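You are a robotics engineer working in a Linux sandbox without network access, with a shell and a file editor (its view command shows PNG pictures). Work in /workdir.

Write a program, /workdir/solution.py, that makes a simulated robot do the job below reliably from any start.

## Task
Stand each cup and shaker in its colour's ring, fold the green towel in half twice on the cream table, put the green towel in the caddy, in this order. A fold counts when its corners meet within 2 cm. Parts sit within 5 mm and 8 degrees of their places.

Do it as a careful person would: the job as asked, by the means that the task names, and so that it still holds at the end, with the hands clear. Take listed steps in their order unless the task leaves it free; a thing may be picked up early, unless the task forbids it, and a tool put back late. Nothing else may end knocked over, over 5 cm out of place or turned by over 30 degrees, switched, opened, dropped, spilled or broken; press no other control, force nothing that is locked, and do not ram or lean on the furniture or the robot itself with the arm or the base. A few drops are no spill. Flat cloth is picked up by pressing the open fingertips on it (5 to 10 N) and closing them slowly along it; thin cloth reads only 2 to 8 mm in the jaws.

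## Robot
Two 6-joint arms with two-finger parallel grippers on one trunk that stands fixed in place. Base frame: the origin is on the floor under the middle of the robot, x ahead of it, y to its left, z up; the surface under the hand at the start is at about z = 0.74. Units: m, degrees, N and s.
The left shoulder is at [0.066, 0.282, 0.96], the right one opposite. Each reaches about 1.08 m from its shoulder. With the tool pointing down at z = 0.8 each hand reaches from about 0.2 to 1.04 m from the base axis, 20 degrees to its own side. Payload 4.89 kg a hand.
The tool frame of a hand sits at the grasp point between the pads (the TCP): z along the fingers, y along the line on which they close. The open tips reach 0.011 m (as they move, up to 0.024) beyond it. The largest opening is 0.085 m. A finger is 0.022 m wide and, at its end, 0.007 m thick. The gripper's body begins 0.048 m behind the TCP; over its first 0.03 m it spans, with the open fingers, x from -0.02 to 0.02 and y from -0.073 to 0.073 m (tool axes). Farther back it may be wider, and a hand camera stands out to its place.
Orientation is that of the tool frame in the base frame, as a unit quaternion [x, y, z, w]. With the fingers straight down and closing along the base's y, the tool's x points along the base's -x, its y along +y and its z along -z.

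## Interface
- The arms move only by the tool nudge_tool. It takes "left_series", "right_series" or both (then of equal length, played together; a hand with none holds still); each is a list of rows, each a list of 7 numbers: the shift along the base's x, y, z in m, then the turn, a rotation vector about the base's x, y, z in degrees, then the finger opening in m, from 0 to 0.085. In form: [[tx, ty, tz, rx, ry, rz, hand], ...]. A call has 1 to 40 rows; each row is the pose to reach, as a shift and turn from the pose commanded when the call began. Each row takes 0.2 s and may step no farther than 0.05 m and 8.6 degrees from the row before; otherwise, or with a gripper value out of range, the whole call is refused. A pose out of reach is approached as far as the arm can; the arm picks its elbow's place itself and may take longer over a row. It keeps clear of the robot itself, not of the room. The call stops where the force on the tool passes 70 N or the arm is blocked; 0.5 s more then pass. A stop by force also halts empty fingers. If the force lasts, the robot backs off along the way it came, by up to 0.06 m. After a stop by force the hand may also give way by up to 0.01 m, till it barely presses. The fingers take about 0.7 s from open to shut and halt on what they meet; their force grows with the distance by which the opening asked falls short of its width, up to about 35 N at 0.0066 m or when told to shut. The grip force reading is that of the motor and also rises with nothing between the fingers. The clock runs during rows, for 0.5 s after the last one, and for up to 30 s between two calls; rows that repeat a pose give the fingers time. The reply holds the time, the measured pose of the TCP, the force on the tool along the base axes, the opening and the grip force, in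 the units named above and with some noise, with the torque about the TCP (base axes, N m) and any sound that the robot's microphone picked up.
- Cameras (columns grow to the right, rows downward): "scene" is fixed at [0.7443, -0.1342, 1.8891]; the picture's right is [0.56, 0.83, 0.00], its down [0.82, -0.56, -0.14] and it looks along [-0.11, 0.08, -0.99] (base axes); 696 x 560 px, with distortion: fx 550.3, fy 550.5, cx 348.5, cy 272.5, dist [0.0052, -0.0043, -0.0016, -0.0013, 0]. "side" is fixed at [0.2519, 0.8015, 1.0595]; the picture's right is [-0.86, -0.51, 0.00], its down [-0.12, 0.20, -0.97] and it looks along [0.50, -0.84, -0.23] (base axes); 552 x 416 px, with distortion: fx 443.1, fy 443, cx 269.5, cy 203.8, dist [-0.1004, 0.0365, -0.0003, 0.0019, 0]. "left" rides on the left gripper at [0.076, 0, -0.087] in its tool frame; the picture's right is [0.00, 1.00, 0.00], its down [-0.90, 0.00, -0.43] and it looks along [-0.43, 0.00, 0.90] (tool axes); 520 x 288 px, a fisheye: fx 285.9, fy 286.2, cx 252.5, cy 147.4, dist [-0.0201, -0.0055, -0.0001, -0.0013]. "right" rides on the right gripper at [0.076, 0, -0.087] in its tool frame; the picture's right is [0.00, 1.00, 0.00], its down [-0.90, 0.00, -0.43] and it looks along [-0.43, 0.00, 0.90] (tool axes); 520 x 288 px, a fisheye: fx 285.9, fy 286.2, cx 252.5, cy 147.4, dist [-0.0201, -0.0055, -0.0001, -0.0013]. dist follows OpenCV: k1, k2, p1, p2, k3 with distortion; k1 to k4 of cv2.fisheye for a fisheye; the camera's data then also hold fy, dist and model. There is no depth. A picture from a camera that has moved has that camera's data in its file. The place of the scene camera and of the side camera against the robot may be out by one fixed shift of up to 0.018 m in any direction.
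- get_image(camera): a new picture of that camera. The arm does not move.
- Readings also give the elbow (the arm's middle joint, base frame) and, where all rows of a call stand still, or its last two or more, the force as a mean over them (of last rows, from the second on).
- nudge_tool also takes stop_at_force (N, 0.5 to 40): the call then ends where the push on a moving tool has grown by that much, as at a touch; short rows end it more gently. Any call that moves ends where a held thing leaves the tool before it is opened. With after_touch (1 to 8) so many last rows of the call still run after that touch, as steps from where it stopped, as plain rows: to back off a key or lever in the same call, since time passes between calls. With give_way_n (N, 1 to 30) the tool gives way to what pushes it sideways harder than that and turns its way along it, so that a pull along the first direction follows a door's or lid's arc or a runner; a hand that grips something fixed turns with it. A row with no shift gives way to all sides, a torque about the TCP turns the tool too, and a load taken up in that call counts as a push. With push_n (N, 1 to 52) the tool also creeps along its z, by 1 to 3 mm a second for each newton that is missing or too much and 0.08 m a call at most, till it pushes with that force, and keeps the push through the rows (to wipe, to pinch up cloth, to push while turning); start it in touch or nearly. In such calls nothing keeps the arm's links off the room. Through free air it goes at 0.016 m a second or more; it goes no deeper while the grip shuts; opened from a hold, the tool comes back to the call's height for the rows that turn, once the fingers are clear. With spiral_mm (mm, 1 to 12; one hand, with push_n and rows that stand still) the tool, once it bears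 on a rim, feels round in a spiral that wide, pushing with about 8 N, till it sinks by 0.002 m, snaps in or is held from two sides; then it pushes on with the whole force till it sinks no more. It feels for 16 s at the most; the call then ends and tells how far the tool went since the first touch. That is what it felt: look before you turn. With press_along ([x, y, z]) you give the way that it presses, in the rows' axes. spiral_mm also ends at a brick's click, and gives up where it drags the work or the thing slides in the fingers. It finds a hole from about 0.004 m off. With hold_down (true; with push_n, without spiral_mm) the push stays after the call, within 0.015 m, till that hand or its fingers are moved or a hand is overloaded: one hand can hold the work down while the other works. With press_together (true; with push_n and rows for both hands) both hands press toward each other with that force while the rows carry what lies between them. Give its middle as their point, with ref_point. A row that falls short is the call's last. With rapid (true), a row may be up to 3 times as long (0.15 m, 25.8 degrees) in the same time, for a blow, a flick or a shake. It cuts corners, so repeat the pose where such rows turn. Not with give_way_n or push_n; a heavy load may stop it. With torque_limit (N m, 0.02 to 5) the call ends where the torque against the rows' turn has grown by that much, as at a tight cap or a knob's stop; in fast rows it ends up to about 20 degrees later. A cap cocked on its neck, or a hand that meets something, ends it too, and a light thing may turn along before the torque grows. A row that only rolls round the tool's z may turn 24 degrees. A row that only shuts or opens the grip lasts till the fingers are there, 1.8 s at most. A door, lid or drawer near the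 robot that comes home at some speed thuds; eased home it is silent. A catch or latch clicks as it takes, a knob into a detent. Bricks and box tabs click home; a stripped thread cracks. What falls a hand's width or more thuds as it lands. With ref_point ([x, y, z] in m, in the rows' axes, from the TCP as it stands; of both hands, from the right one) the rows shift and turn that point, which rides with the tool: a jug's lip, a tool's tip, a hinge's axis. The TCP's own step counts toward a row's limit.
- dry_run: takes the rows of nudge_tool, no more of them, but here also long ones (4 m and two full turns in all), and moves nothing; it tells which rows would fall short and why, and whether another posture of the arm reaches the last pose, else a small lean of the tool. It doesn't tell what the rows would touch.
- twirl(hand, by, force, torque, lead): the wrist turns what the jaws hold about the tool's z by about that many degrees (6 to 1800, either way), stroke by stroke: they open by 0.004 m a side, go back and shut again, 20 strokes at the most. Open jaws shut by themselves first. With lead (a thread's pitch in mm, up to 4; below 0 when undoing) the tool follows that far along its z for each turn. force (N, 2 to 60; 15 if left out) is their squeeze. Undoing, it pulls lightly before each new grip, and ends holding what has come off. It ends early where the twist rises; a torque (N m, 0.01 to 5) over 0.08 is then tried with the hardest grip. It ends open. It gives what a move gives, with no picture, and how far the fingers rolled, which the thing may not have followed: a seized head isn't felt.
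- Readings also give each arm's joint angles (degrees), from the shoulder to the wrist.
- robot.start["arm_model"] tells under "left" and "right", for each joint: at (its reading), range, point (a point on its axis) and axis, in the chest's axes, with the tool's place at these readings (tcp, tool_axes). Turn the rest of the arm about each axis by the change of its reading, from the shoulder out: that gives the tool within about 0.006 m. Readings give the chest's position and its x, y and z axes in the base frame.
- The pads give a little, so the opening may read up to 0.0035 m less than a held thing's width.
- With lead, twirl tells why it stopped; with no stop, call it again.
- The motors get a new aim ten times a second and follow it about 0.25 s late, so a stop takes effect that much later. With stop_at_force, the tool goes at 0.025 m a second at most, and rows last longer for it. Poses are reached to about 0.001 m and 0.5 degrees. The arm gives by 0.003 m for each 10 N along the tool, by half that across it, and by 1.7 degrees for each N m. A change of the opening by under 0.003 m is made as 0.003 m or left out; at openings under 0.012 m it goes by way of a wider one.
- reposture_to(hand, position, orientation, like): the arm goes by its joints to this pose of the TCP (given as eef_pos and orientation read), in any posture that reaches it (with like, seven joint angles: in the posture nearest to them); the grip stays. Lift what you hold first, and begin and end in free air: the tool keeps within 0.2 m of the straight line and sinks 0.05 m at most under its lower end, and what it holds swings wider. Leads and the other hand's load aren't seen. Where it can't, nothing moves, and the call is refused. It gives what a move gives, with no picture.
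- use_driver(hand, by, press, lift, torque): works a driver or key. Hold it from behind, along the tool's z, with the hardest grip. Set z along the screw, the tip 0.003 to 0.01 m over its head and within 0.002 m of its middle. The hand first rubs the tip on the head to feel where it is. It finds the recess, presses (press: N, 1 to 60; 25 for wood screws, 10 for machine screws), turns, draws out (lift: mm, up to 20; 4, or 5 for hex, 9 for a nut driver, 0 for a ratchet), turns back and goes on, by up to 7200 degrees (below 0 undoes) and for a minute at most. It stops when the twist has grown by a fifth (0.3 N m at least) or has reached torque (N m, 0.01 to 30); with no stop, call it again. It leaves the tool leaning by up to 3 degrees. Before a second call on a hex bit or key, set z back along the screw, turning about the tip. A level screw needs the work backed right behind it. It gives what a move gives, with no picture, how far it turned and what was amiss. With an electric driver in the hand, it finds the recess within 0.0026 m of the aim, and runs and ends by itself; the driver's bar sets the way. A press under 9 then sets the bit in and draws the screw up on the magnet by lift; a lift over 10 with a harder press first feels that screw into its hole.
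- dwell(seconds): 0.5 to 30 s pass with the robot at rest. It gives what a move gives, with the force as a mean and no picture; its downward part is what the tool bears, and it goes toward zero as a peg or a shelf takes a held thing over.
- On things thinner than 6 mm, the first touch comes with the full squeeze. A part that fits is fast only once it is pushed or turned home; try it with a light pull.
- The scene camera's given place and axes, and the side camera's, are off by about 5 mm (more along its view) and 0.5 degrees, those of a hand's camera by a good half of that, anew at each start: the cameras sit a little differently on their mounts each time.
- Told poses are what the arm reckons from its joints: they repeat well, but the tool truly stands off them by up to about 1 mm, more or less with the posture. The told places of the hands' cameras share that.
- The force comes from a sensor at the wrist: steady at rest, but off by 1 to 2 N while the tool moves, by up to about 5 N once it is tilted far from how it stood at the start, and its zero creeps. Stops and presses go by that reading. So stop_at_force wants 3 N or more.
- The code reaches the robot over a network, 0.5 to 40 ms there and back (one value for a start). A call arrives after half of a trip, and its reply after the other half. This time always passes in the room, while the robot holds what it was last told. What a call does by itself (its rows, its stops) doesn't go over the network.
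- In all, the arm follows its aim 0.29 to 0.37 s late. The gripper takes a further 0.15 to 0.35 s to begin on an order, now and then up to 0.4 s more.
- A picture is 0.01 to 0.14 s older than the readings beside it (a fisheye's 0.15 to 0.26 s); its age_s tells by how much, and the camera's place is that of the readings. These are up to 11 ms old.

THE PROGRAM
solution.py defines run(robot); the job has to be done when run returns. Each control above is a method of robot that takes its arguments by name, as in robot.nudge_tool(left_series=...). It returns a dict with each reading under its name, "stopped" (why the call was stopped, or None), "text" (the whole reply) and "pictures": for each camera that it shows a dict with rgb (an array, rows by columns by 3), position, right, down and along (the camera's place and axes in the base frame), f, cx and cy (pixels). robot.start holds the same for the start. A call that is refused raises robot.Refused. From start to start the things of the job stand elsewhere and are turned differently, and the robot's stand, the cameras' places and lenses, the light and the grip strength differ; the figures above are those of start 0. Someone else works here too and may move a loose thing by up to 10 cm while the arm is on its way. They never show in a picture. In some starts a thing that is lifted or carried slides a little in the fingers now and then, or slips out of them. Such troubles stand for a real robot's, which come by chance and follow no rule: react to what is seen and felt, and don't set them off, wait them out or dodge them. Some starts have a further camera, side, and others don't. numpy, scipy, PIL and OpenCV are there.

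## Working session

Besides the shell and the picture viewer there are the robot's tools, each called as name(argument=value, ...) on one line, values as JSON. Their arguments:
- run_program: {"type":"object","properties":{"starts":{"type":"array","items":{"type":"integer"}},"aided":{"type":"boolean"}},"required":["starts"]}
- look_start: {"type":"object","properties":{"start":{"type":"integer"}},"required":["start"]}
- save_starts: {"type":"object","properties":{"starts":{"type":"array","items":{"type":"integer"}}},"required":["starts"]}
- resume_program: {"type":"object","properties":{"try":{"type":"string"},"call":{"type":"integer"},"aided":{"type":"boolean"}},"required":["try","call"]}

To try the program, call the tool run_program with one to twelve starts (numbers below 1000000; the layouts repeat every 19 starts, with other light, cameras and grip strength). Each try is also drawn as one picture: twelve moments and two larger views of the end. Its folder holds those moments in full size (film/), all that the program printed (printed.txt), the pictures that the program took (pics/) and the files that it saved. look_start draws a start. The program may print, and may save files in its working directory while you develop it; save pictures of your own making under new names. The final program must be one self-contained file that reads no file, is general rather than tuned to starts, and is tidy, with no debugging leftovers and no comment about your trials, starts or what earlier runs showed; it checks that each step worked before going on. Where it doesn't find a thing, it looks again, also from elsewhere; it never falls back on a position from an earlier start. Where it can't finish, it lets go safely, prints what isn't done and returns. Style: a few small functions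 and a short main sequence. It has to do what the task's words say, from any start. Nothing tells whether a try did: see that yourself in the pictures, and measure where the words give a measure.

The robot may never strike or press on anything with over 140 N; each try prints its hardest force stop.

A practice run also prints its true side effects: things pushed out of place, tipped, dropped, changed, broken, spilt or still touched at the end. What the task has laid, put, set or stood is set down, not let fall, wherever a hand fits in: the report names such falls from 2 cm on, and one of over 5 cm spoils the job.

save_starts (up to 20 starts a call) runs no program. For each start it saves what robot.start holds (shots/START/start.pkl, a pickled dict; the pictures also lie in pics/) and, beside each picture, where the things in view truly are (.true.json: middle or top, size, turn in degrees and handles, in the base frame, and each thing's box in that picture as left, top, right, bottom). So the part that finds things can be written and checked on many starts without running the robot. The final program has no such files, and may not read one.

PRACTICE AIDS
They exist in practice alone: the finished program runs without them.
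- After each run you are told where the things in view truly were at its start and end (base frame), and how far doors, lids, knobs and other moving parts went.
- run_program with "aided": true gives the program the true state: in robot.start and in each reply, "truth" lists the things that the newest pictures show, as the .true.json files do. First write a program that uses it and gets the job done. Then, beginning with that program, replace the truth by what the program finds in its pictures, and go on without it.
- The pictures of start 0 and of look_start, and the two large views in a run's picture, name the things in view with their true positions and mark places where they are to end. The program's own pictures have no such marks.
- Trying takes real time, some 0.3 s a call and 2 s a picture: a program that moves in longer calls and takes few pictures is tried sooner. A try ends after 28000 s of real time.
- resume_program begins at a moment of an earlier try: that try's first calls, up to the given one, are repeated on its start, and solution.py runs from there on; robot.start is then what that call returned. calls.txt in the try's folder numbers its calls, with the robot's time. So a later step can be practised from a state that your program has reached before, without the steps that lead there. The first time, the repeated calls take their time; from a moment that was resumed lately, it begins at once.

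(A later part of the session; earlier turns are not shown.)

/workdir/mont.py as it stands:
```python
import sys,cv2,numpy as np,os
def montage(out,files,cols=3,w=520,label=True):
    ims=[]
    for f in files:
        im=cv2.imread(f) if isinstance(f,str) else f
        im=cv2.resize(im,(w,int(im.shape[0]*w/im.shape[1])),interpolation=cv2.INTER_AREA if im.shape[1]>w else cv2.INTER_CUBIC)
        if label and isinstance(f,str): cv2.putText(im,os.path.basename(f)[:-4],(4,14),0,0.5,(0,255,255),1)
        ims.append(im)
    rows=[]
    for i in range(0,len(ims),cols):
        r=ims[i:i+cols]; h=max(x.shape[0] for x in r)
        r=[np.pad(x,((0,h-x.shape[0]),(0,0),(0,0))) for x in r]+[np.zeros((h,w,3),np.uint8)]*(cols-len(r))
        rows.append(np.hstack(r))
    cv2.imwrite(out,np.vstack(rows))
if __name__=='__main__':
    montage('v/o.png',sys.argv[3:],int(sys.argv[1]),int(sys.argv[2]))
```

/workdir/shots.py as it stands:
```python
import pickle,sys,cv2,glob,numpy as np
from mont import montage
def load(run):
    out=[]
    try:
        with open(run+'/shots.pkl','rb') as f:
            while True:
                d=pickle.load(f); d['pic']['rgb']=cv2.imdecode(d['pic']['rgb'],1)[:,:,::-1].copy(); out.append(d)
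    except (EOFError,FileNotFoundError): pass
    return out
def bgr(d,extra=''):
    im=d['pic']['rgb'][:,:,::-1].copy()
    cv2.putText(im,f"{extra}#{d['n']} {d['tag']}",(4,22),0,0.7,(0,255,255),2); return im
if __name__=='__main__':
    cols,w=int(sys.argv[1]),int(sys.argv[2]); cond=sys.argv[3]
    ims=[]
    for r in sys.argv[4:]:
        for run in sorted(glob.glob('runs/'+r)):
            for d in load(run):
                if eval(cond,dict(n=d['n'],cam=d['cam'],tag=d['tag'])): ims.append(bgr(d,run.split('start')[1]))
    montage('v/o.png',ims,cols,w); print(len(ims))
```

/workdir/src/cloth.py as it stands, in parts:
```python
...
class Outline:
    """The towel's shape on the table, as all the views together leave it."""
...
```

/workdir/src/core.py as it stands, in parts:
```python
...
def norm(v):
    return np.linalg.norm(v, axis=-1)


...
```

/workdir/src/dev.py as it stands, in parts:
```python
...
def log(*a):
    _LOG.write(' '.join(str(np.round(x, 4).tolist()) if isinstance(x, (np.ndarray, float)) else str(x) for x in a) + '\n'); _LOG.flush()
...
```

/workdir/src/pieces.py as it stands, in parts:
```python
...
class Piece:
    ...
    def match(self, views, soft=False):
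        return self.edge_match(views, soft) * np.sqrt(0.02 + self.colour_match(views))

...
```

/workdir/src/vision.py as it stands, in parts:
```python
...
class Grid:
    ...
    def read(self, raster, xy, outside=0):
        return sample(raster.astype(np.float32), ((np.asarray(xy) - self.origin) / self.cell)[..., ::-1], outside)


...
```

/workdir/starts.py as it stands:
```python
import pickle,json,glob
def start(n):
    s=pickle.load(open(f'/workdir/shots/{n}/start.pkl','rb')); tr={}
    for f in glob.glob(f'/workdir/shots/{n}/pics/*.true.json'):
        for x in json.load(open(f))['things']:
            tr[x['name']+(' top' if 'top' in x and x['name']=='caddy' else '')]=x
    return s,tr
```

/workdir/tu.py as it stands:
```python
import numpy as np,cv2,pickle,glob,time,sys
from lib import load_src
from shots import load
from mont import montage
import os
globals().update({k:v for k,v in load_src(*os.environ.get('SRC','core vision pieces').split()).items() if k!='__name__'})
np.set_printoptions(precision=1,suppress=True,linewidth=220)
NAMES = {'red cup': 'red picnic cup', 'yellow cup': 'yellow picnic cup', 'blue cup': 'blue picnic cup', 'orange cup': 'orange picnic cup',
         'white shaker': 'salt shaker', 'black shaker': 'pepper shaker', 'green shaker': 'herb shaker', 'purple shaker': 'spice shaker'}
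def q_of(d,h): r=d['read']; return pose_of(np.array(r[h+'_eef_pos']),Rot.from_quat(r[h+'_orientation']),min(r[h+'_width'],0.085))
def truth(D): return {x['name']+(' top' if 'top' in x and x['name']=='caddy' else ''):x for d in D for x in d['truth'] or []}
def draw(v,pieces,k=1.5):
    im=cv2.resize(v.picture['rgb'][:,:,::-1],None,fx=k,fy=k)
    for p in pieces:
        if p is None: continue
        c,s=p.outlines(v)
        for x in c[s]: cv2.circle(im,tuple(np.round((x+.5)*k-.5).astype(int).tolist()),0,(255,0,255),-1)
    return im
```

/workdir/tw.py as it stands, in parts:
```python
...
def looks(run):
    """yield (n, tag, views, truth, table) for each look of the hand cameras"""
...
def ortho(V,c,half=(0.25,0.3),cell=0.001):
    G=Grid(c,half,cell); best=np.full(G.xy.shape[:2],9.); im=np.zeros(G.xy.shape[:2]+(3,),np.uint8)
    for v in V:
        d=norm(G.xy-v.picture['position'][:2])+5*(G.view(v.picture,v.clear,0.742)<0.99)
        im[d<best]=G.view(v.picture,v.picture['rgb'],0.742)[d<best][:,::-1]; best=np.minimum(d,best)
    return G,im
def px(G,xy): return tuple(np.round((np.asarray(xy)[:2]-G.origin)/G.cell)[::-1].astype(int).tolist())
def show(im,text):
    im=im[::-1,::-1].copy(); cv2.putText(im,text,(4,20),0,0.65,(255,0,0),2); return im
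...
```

```bash
cd /workdir && for s in 0 1 2 3 4 5 6 7 8 9 10 11; do echo "--- $s"; grep -E "^(STATE|STOW|MISHAP|=> stretch|== T/(lay_by|fold |stow |pinch_a_tip ))" runs/014_start$s/log.txt | grep -v "/.*/" | sed -e 's/== T\///; s/lay_by_diagonal.*/D/; s/lay_by_edge.*/E/; s/pinch_a_tip.*/tip/; s/=> stretch //; s/\.0\([],]\)/\1/g; s/, /,/g' | awk '/^STATE/{printf "\n"} {printf "%s ", $0}' | cut -c1-170; echo; done
```

```text
--- 0

STATE 0 area 0.24 [15,40,12,46] [-273,-143,-264,-108] true [-309,-250,-286,-240] tip D 0.537 
STATE 0 area 0.56 [1,5,31,16] [35,-48,-221,-68] true [-55,-1,-21,-5] E 0.401 
STATE 0 area 1.00 [1,1,5,2] [-13,5,-5,-0] true [-8,3,3,1] fold   0  
STATE 1 area 1.07 [12,1,5,25] [8,-19,28,31] true [14,17,-11,45] fold   1  
STATE 2 area 1.12 [12,13,40,1] [9,29,7,7] true [1,-3,-43,9,2,-27,40,22] stow    STOW [-90,110,-99,115,62,-116,126,-109] 

--- 1

STATE 0 area 0.23 [34,27,5,33] [-252,-177,-238,-144] true [-314,-250,-270,-199] tip D 0.561 
STATE 0 area 0.55 [1,22,16,13] [71,-57,-225,-62] true [-76,-37,-12,-1] E 0.439 
STATE 0 area 0.95 [14,9,7,7] [-24,-15,3,-8] true [-33,1,6,-49] E 0.459 
STATE 0 area 0.85 [1,2,4,0] [-13,-39,-2,-58] true [-0,-61,-14,-100] E 0.458 
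STATE 0 area 0.86 [10,3,10,35] [-17,-18,-6,-55] true [-8,-50,-12,-154] E 0.442 
STATE 0 area 0.84 [1,0,11,28] [-28,-41,-1,-50] true [-12,-51,-31,-105] E 0.447 
STATE 0 area 0.87 [0,1,10,13] [-11,-47,5,-43] true [-9,-59,-13,-76] tip D 0.466 0.448 0.565 

--- 2

STATE 0 area 0.23 [20,33,13,16] [-262,-152,-273,-131] true [-309,-255,-286,-245] tip D 0.507 0.508 0.439 0.43 
STATE 0 area 0.55 [130,120,1,4] [148,44,-79,-164] true [-41,-41,-74,-273] E 0.428 
STATE 0 area 0.53 [7,35,1,1] [39,-100,-91,-173] true [-3,-195,-64,-286] E 0.457 
STATE 0 area 0.50 [0,25,1,10] [14,-128,-33,-193] true [-20,-204,-9,-247] tip D 0.429 0.574 

--- 3

STATE 0 area 0.21 [23,42,7,26] [-262,-155,-286,-131] true [-308,-262,-282,-258] tip D 0.426 0.493 0.562 
STATE 0 area 0.57 [27,9,164,22] [126,-80,-98,-5] true [-46,-73,-19,-4] E 0.429 
STATE 0 area 0.83 [1,5,9,20] [-24,-38,-4,-54] true [-31,-89,4,-80] tip D 0.403 0.431 0.556 
STATE 0 area 0.56 [1,1,24,28] [51,-82,-183,-70] true [-47,-32,-18,-2] tip D 0.543 

--- 4

STATE 0 area 0.23 [9,19,11,37] [-256,-137,-283,-151] true [-315,-221,-218,-211] tip D 0.572 
STATE 0 area 0.57 [3,1,25,10] [70,-72,-207,-53] true [-27,1,-22,-29] tip D 0.534 
STATE 0 area 0.40 [8,38,152,6] [124,306,-303,-52] true [-54,-15,-129,-107] E 0.431 
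STATE 0 area 0.79 [1,1,1,1] [-37,-80,-25,-34] true [-24,-50,-21,-81] tip D 0.465 0.515 
STATE 0 area 0.67 [2,13,6,17] [54,17,-14,-257] true [-37,-210,-6,5] E 0.407 

--- 5

STATE 0 area 0.23 [8,41,14,42] [-284,-135,-250,-146] true [-350,-252,-282,-202] tip D 0.573 
STATE 0 area 0.55 [2,1,10,11] [67,-61,-224,-67] true [-15,-5,-22,-2] E 0.446 
STATE 0 area 0.91 [12,1,7,2] [-11,-36,-0,-27] true [-4,-54,6,-70] E 0.45 
STATE 0 area 0.80 [9,5,8,4] [-27,-63,6,-57] true [5,-127,-3,-116] E 0.458 
STATE 0 area 0.71 [2,10,6,4] [-13,-97,5,-90] true [-8,-164,4,-134] tip D 0.504 MISHAP the towel slipped D 0.474 0.472 0.476 0.544 
STATE 0 area 0.58 [30,7,8,7] [63,-238,-75,3] true [-59,-137,-46,-33] E 0.462 

--- 6

STATE 0 area 0.23 [11,33,16,39] [-297,-160,-241,-124] true [-328,-255,-290,-220] tip D 0.444 0.413 0.529 
STATE 0 area 0.55 [1,29,1,62] [98,-10,-82,-247] true [-25,-55,-66,-157] E MISHAP the towel slipped D 0.447 0.484 0.517 
STATE 0 area 0.48 [28,119,1429,14] [214,1744,1067,-43] true [-85,-79,-66,-17] tip D 0.56 

--- 7

STATE 0 area 0.25 [11,43,17,45] [-273,-143,-233,-125] true [-328,-254,-280,-215] tip D 0.573 
STATE 0 area 0.57 [2,1,8,42] [40,-63,-197,-71] true [-15,-10,-43,-8] E MISHAP the towel was not caught D 0.455 0.521 
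STATE 0 area 0.55 [8,16,1,2] [43,-127,-201,-25] true [-97,-171,-26,-6] E 0.426 
STATE 0 area 0.98 [3,1,7,8] [-22,-8,7,-1] true [6,5,-24,-2] fold   0  
STATE 1 area 0.99 [3,9,15,8] [8,-13,2,1] true [-18,24,-16,20] fold   1  
STATE 2 area 0.95 [17,2,6,5] [-16,-7,-12,12] true [28,21,-11,7,-7,-16,-9,-12] stow    STOW [18,21,-9,8,-14,-13,4,-16] 

--- 8

STATE 0 area 0.23 [13,43,10,18] [-271,-147,-253,-143] true [-317,-256,-248,-210] tip D 0.575 
STATE 0 area 0.58 [1,3,8,19] [81,-57,-215,-54] true [-27,-32,-36,-10] E 0.418 
STATE 0 area 0.89 [2,0,6,8] [-21,-28,2,-36] true [-11,-67,6,-70] E 0.462 
STATE 0 area 0.90 [1,2,4,7] [-11,-32,4,-34] true [5,-61,-8,-53] E 0.45 
STATE 0 area 0.90 [1,4,9,15] [-14,-33,1,-29] true [-16,-67,-13,-72] E 0.439 
STATE 0 area 0.86 [16,5,7,5] [-13,-33,3,-54] true [7,-80,-19,-79] E 0.444 
STATE 0 area 0.89 [1,11,4,8] [-4,-40,-14,-26] true [-14,-98,-17,-60] tip D 0.506 0.541 

--- 9

STATE 0 area 0.24 [27,43,4,21] [-252,-168,-249,-130] true [-311,-261,-257,-209] tip D 0.574 
STATE 0 area 0.56 [3,5,144,13] [97,-114,-45,-64] true [-16,-14,-21,-3] E 0.462 
STATE 0 area 1.00 [1,1,5,6] [-15,8,2,-6] true [-5,9,0,-1] fold   0  
STATE 1 area 1.05 [1,2,2,1] [7,1,9,4] true [0,4,-2,5] fold   1  
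STATE 2 area 1.04 [2,1,5,4] [-3,4,1,4] true [-4,6,-6,-1,1,-4,9,-2] stow    STOW [-3,-6,-5,-1,-2,1,8,6] 

--- 10

STATE 0 area 0.23 [15,35,15,37] [-288,-157,-235,-138] true [-305,-254,-279,-230] tip D 0.575 
STATE 0 area 0.57 [1,5,9,35] [59,-52,-187,-87] true [-34,-31,-15,-5] E 0.412 
STATE 0 area 0.87 [1,4,2,12] [-29,-26,-1,-46] true [-15,-49,6,-99] tip D 0.505 0.476 0.52 
STATE 0 area 0.55 [7,1,1,1] [43,-90,-172,-97] true [-1,-66,-67,-133] tip D 0.5 0.498 0.524 

--- 11

STATE 0 area 0.23 [16,29,10,8] [-251,-159,-269,-165] true [-319,-263,-253,-217] tip D 0.575 
STATE 0 area 0.56 [3,3,0,8] [78,-52,-238,-63] true [-21,-15,-20,-5] E 0.436 
STATE 0 area 0.99 [1,1,6,7] [-19,4,-1,-1] true [-11,3,6,-16] fold   0  
STATE 1 area 0.97 [4,5,4,1] [7,-30,8,4] true [-40,25,-2,4] fold   1  
STATE 2 area 0.98 [5,7,3,3] [-13,5,-7,4] true [-16,20,-7,-21,11,-3,12,4] stow    STOW [-6,-1,-28,-19,-17,-12,50,30] 
```

```bash
cd /workdir && grep -n "pic left T " runs/014_start8/log.txt | cut -c1-200 | head -20; HALF=0.3 python3 tw.py 5 380 "tag=='T' and len(cams)==2 and s in (1,5,8)" '014*'
```

```text
574:#385 pic left T [[0.581, 0.107, 0.741], [0.344, -0.27, 0.743], [0.567, -0.075, 0.741], [0.316, 0.282, 0.741]] 0.56
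606:#410 pic left T [[0.366, 0.223, 0.764], [0.38, -0.238, 0.752], [0.641, -0.238, 0.741], [0.623, 0.24, 0.741]] 0.88
639:#436 pic left T [[0.641, 0.231, 0.741], [0.616, -0.245, 0.742], [0.35, -0.223, 0.759], [0.366, 0.241, 0.744]] 0.89
671:#461 pic left T [[0.353, 0.228, 0.748], [0.357, -0.228, 0.76], [0.617, -0.245, 0.741], [0.609, 0.214, 0.741]] 0.89
707:#490 pic left T [[0.591, 0.269, 0.741], [0.613, -0.209, 0.741], [0.365, -0.22, 0.746], [0.345, 0.233, 0.759]] 0.84
754:#530 pic left T [[0.349, 0.203, 0.749], [0.347, -0.255, 0.744], [0.576, -0.273, 0.747], [0.616, 0.18, 0.741]] 0.87
17
```

View /workdir/v/o.png

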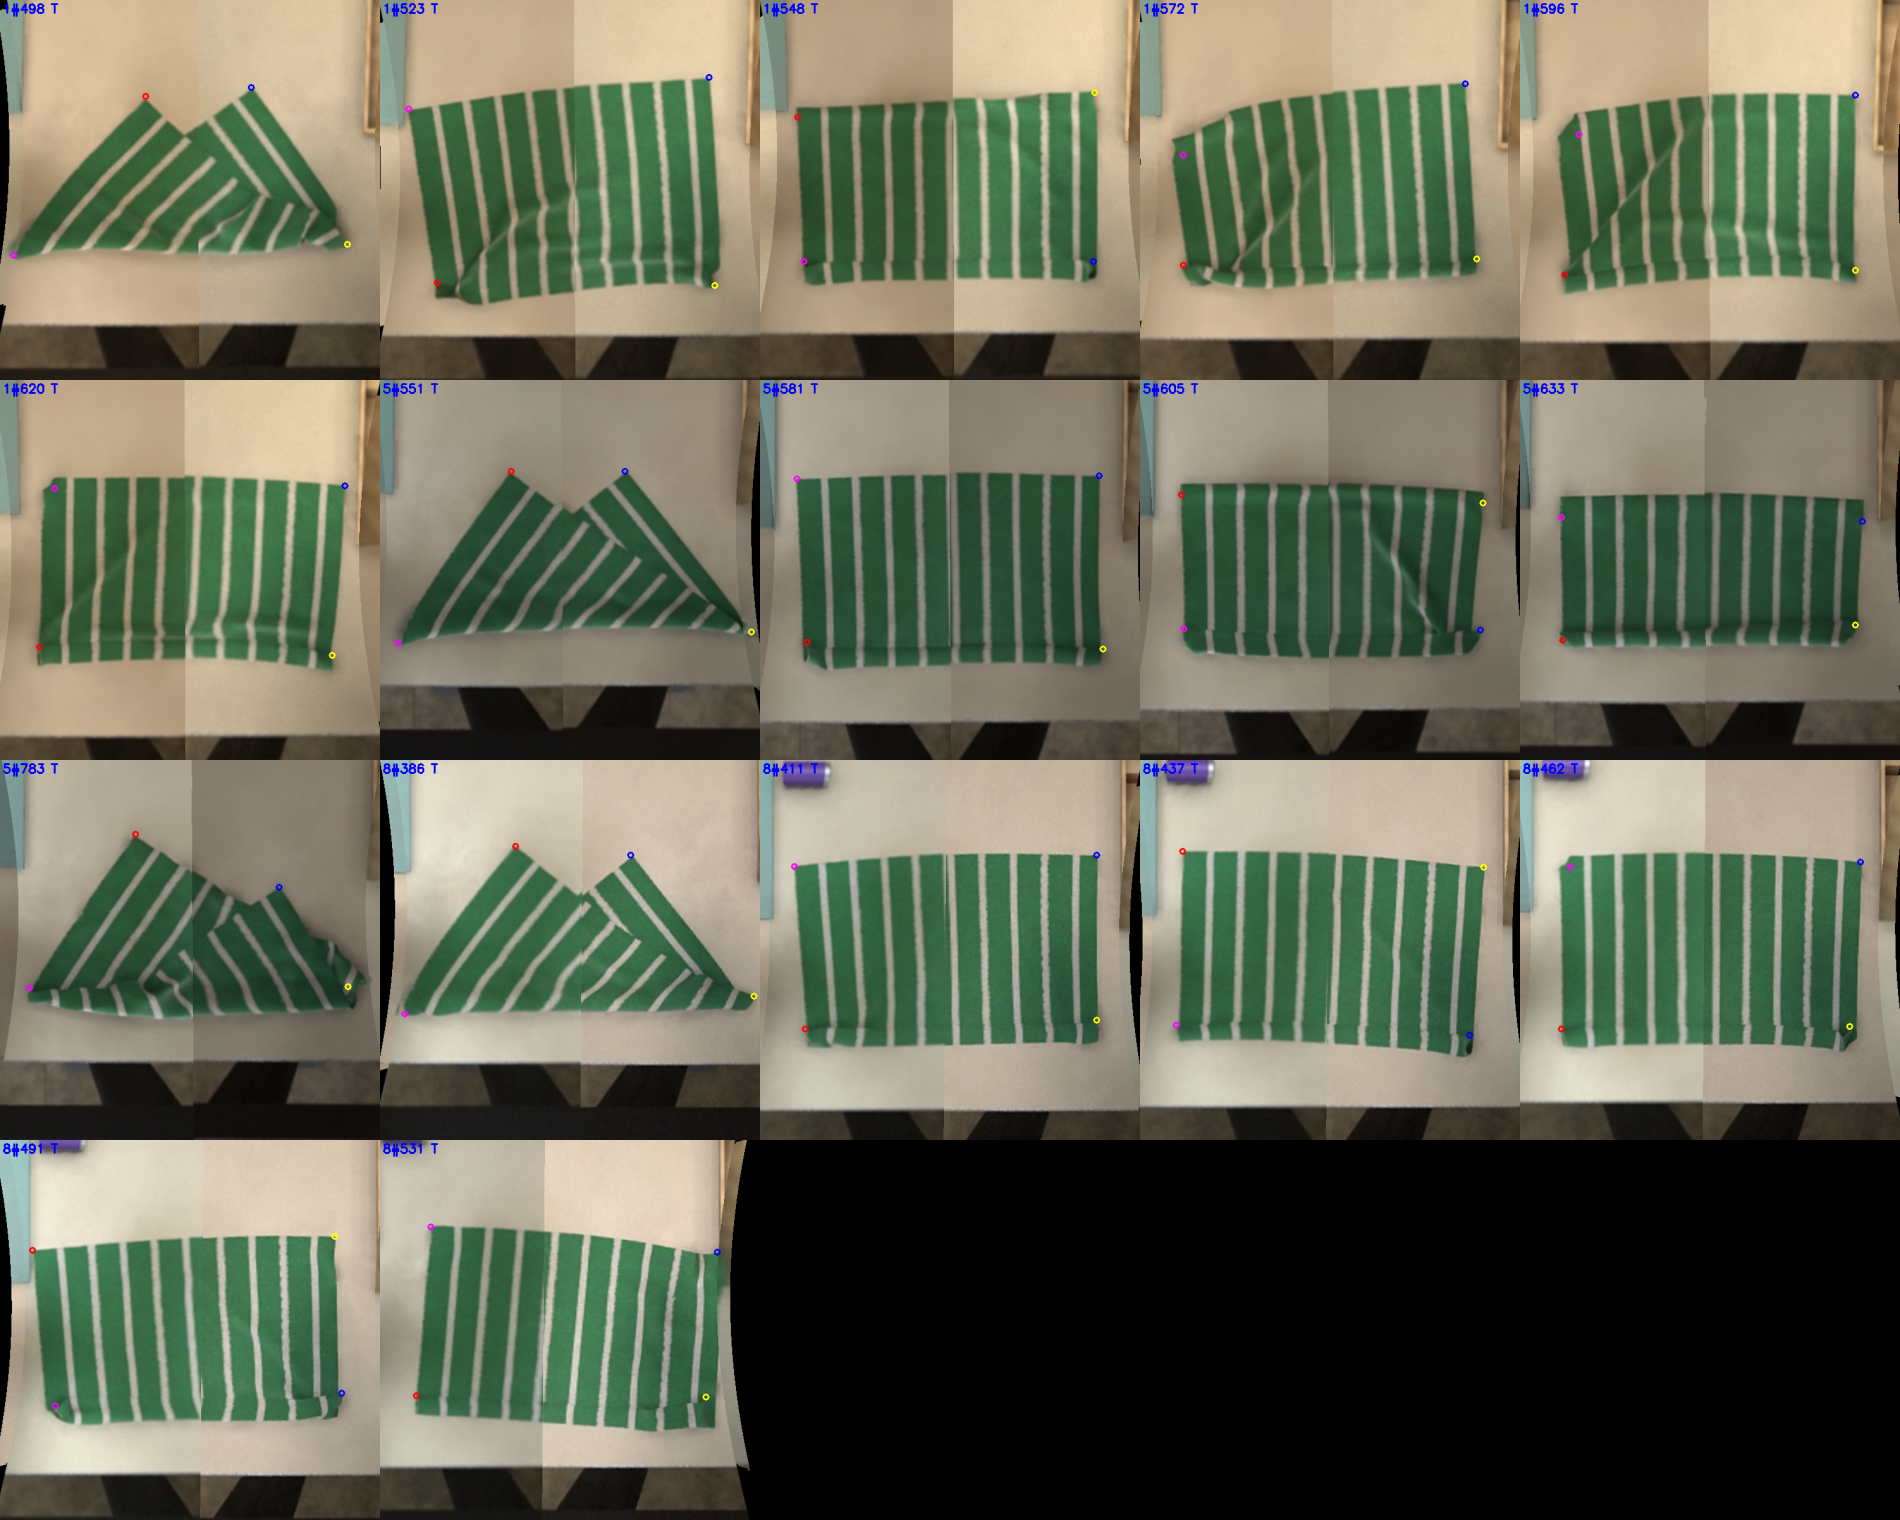

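```bash
cd /workdir && python3 - <<'E'
import os; os.environ['SRC']='core vision pieces caddy move plan room cloth'
from tw import *
ims=[]
for s in (0,7,9,11):
    L=[l for l in looks(f'runs/014_start{s}') if l[1]=='T' and len(l[2])==2][-3:]+[l for l in looks(f'runs/014_start{s}') if l[1]=='T end']
    for k,(n,tag,cams,views,tr,T) in enumerate(L):
        t=tr.get('green towel'); V=views(); c=Outline(V,T).centre
        G,im=ortho(V,c,0.26 if k==0 else 0.21,0.0007)
        for k,p in enumerate(t['own_corners']): cv2.circle(im,px(G,p),5,[(0,0,255),(0,255,255),(255,0,0),(255,0,255)][k],2)
        ims.append(show(im,f"{s}#{n}"))
montage('v/o.png',ims,4,480)
E
```

```text
(no output)
```

View /workdir/v/o.png

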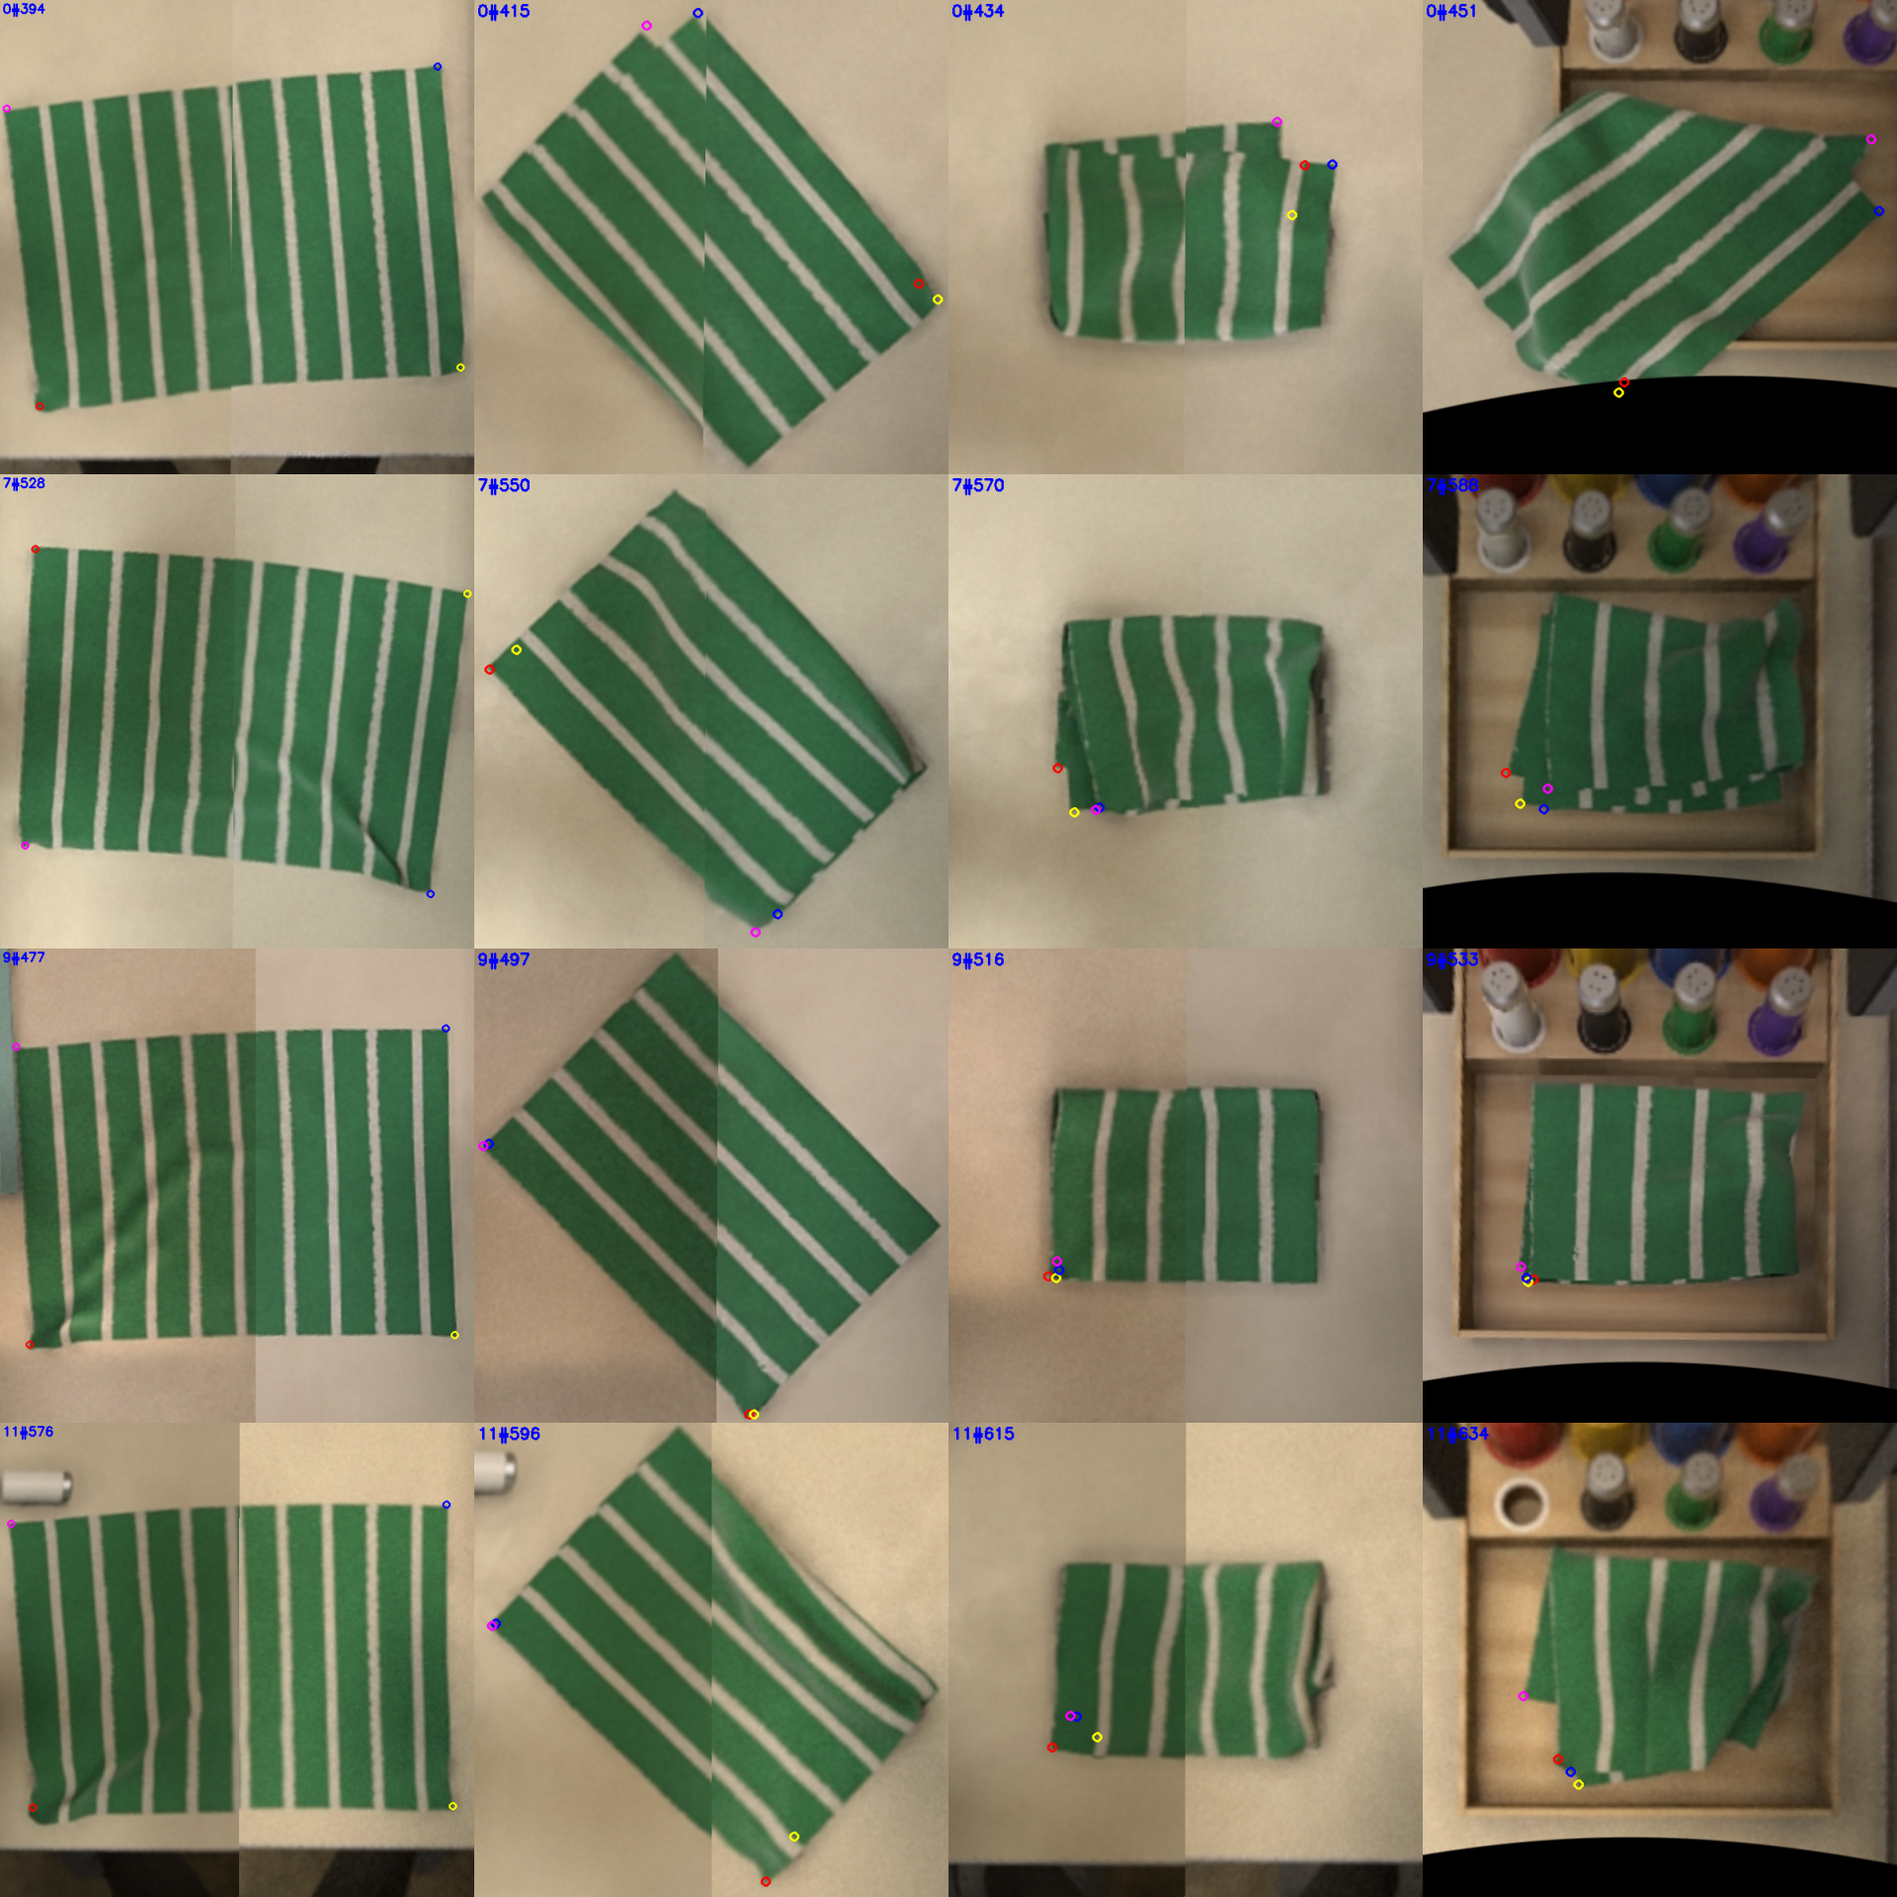

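```bash
cd /workdir && cat > t_tail.py <<'E'
import re,sys,glob,ast,numpy as np
for run in sorted(glob.glob('runs/'+sys.argv[1]),key=lambda r:int(r.split('start')[1])):
    L=open(run+'/log.txt').read().split('\n'); pos={}; out=[]; c=None
    for i,l in enumerate(L):
        for h,p in re.findall(r'\| ([lr]) (\[[^\]]*\])',l): pos[h]=np.array(ast.literal_eval(p))
        m=re.match(r'#\d+ pic (\w+) \S*take_tail (\[\[.*\]\])',l)
        if m: c=np.array(ast.literal_eval(m[2])); o=m[1][0]; h='l' if o=='r' else 'r'; d=np.linalg.norm(c-(pos[h]-(0,0,0.024)),axis=1); held=(d.argmin(),d.min()); low=None
        if c is not None and 'nudge' in l and pos[o][2]<0.77 and low is None:
            low=pos[o]; d=np.linalg.norm(c[:,:2]-low[:2],axis=1); tail=(d.argmin(),d.min())
        if c is not None and l.startswith('=> stretch'):
            out.append('%d:%2.0f-%d:%2.0f=%s'%(held[0],held[1]*1e3,tail[0],tail[1]*1e3,l.split()[-1])); c=None
    print(run.split('start')[1],*out)
E
python3 t_tail.py '014*'; python3 - <<'E'
import re
from shots import *
ims=[]
for s in (2,3,6,8,1,0):
    L=open(f'runs/014_start{s}/log.txt').read().split('\n'); ns=[]
    for i,l in enumerate(L):
        if l.startswith('!! look_closely') and 'shaker' in l: ns.append(int(L[i-1].split()[0][1:]))
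    D=load(f'runs/014_start{s}')
    ims+=[bgr(dict(d,tag=''),str(s)) for d in D if d['n'] in ns]
montage('v/o.png',ims,3,620); print(len(ims))
E
```

```text
0 3:23-1:29=0.537
1 3:27-1:36=0.561 0: 5-1: 9=0.466 1:22-0:24=0.448 0:16-2:28=0.565
2 3:32-1:24=0.507 1:27-3:31=0.508 3:31-2:50=0.439 1:55-3:90=0.43 3:28-2:28=0.429 2:28-0:24=0.574
3 3:28-1:31=0.426 1:62-3:30=0.493 3:30-1:13=0.562 3:22-1:28=0.403 2:25-3:29=0.431 3:33-1:16=0.556 3:30-1:23=0.543
4 3:25-1:25=0.572 0:33-2:25=0.534 1: 9-3:25=0.465 0:25-2:66=0.515
5 3:27-1:25=0.573 3:29-2:70=0.504 2:103-3:27=0.474 0:17-1:41=0.472 2:93-3:29=0.476 3:24-1:65=0.544
6 3:25-1:103=0.444 1:101-3:66=0.413 3:43-1:26=0.529 0:27-2:22=0.447 2:96-0:29=0.484 0:23-2:28=0.517 0:48-2:27=0.56
7 3:19-1:25=0.573 0:10-2:63=0.455 1:46-3:23=0.521
8 3:27-1:24=0.575 0:32-2:17=0.506 2:19-0:28=0.541
9 3:26-1:24=0.574
10 3:26-1:25=0.575 3:25-1:13=0.505 1:102-3:27=0.476 3:36-1:26=0.52 3:27-1:25=0.5 1:17-3:40=0.498 3:18-1:28=0.524
11 3:27-1:26=0.575
7
```

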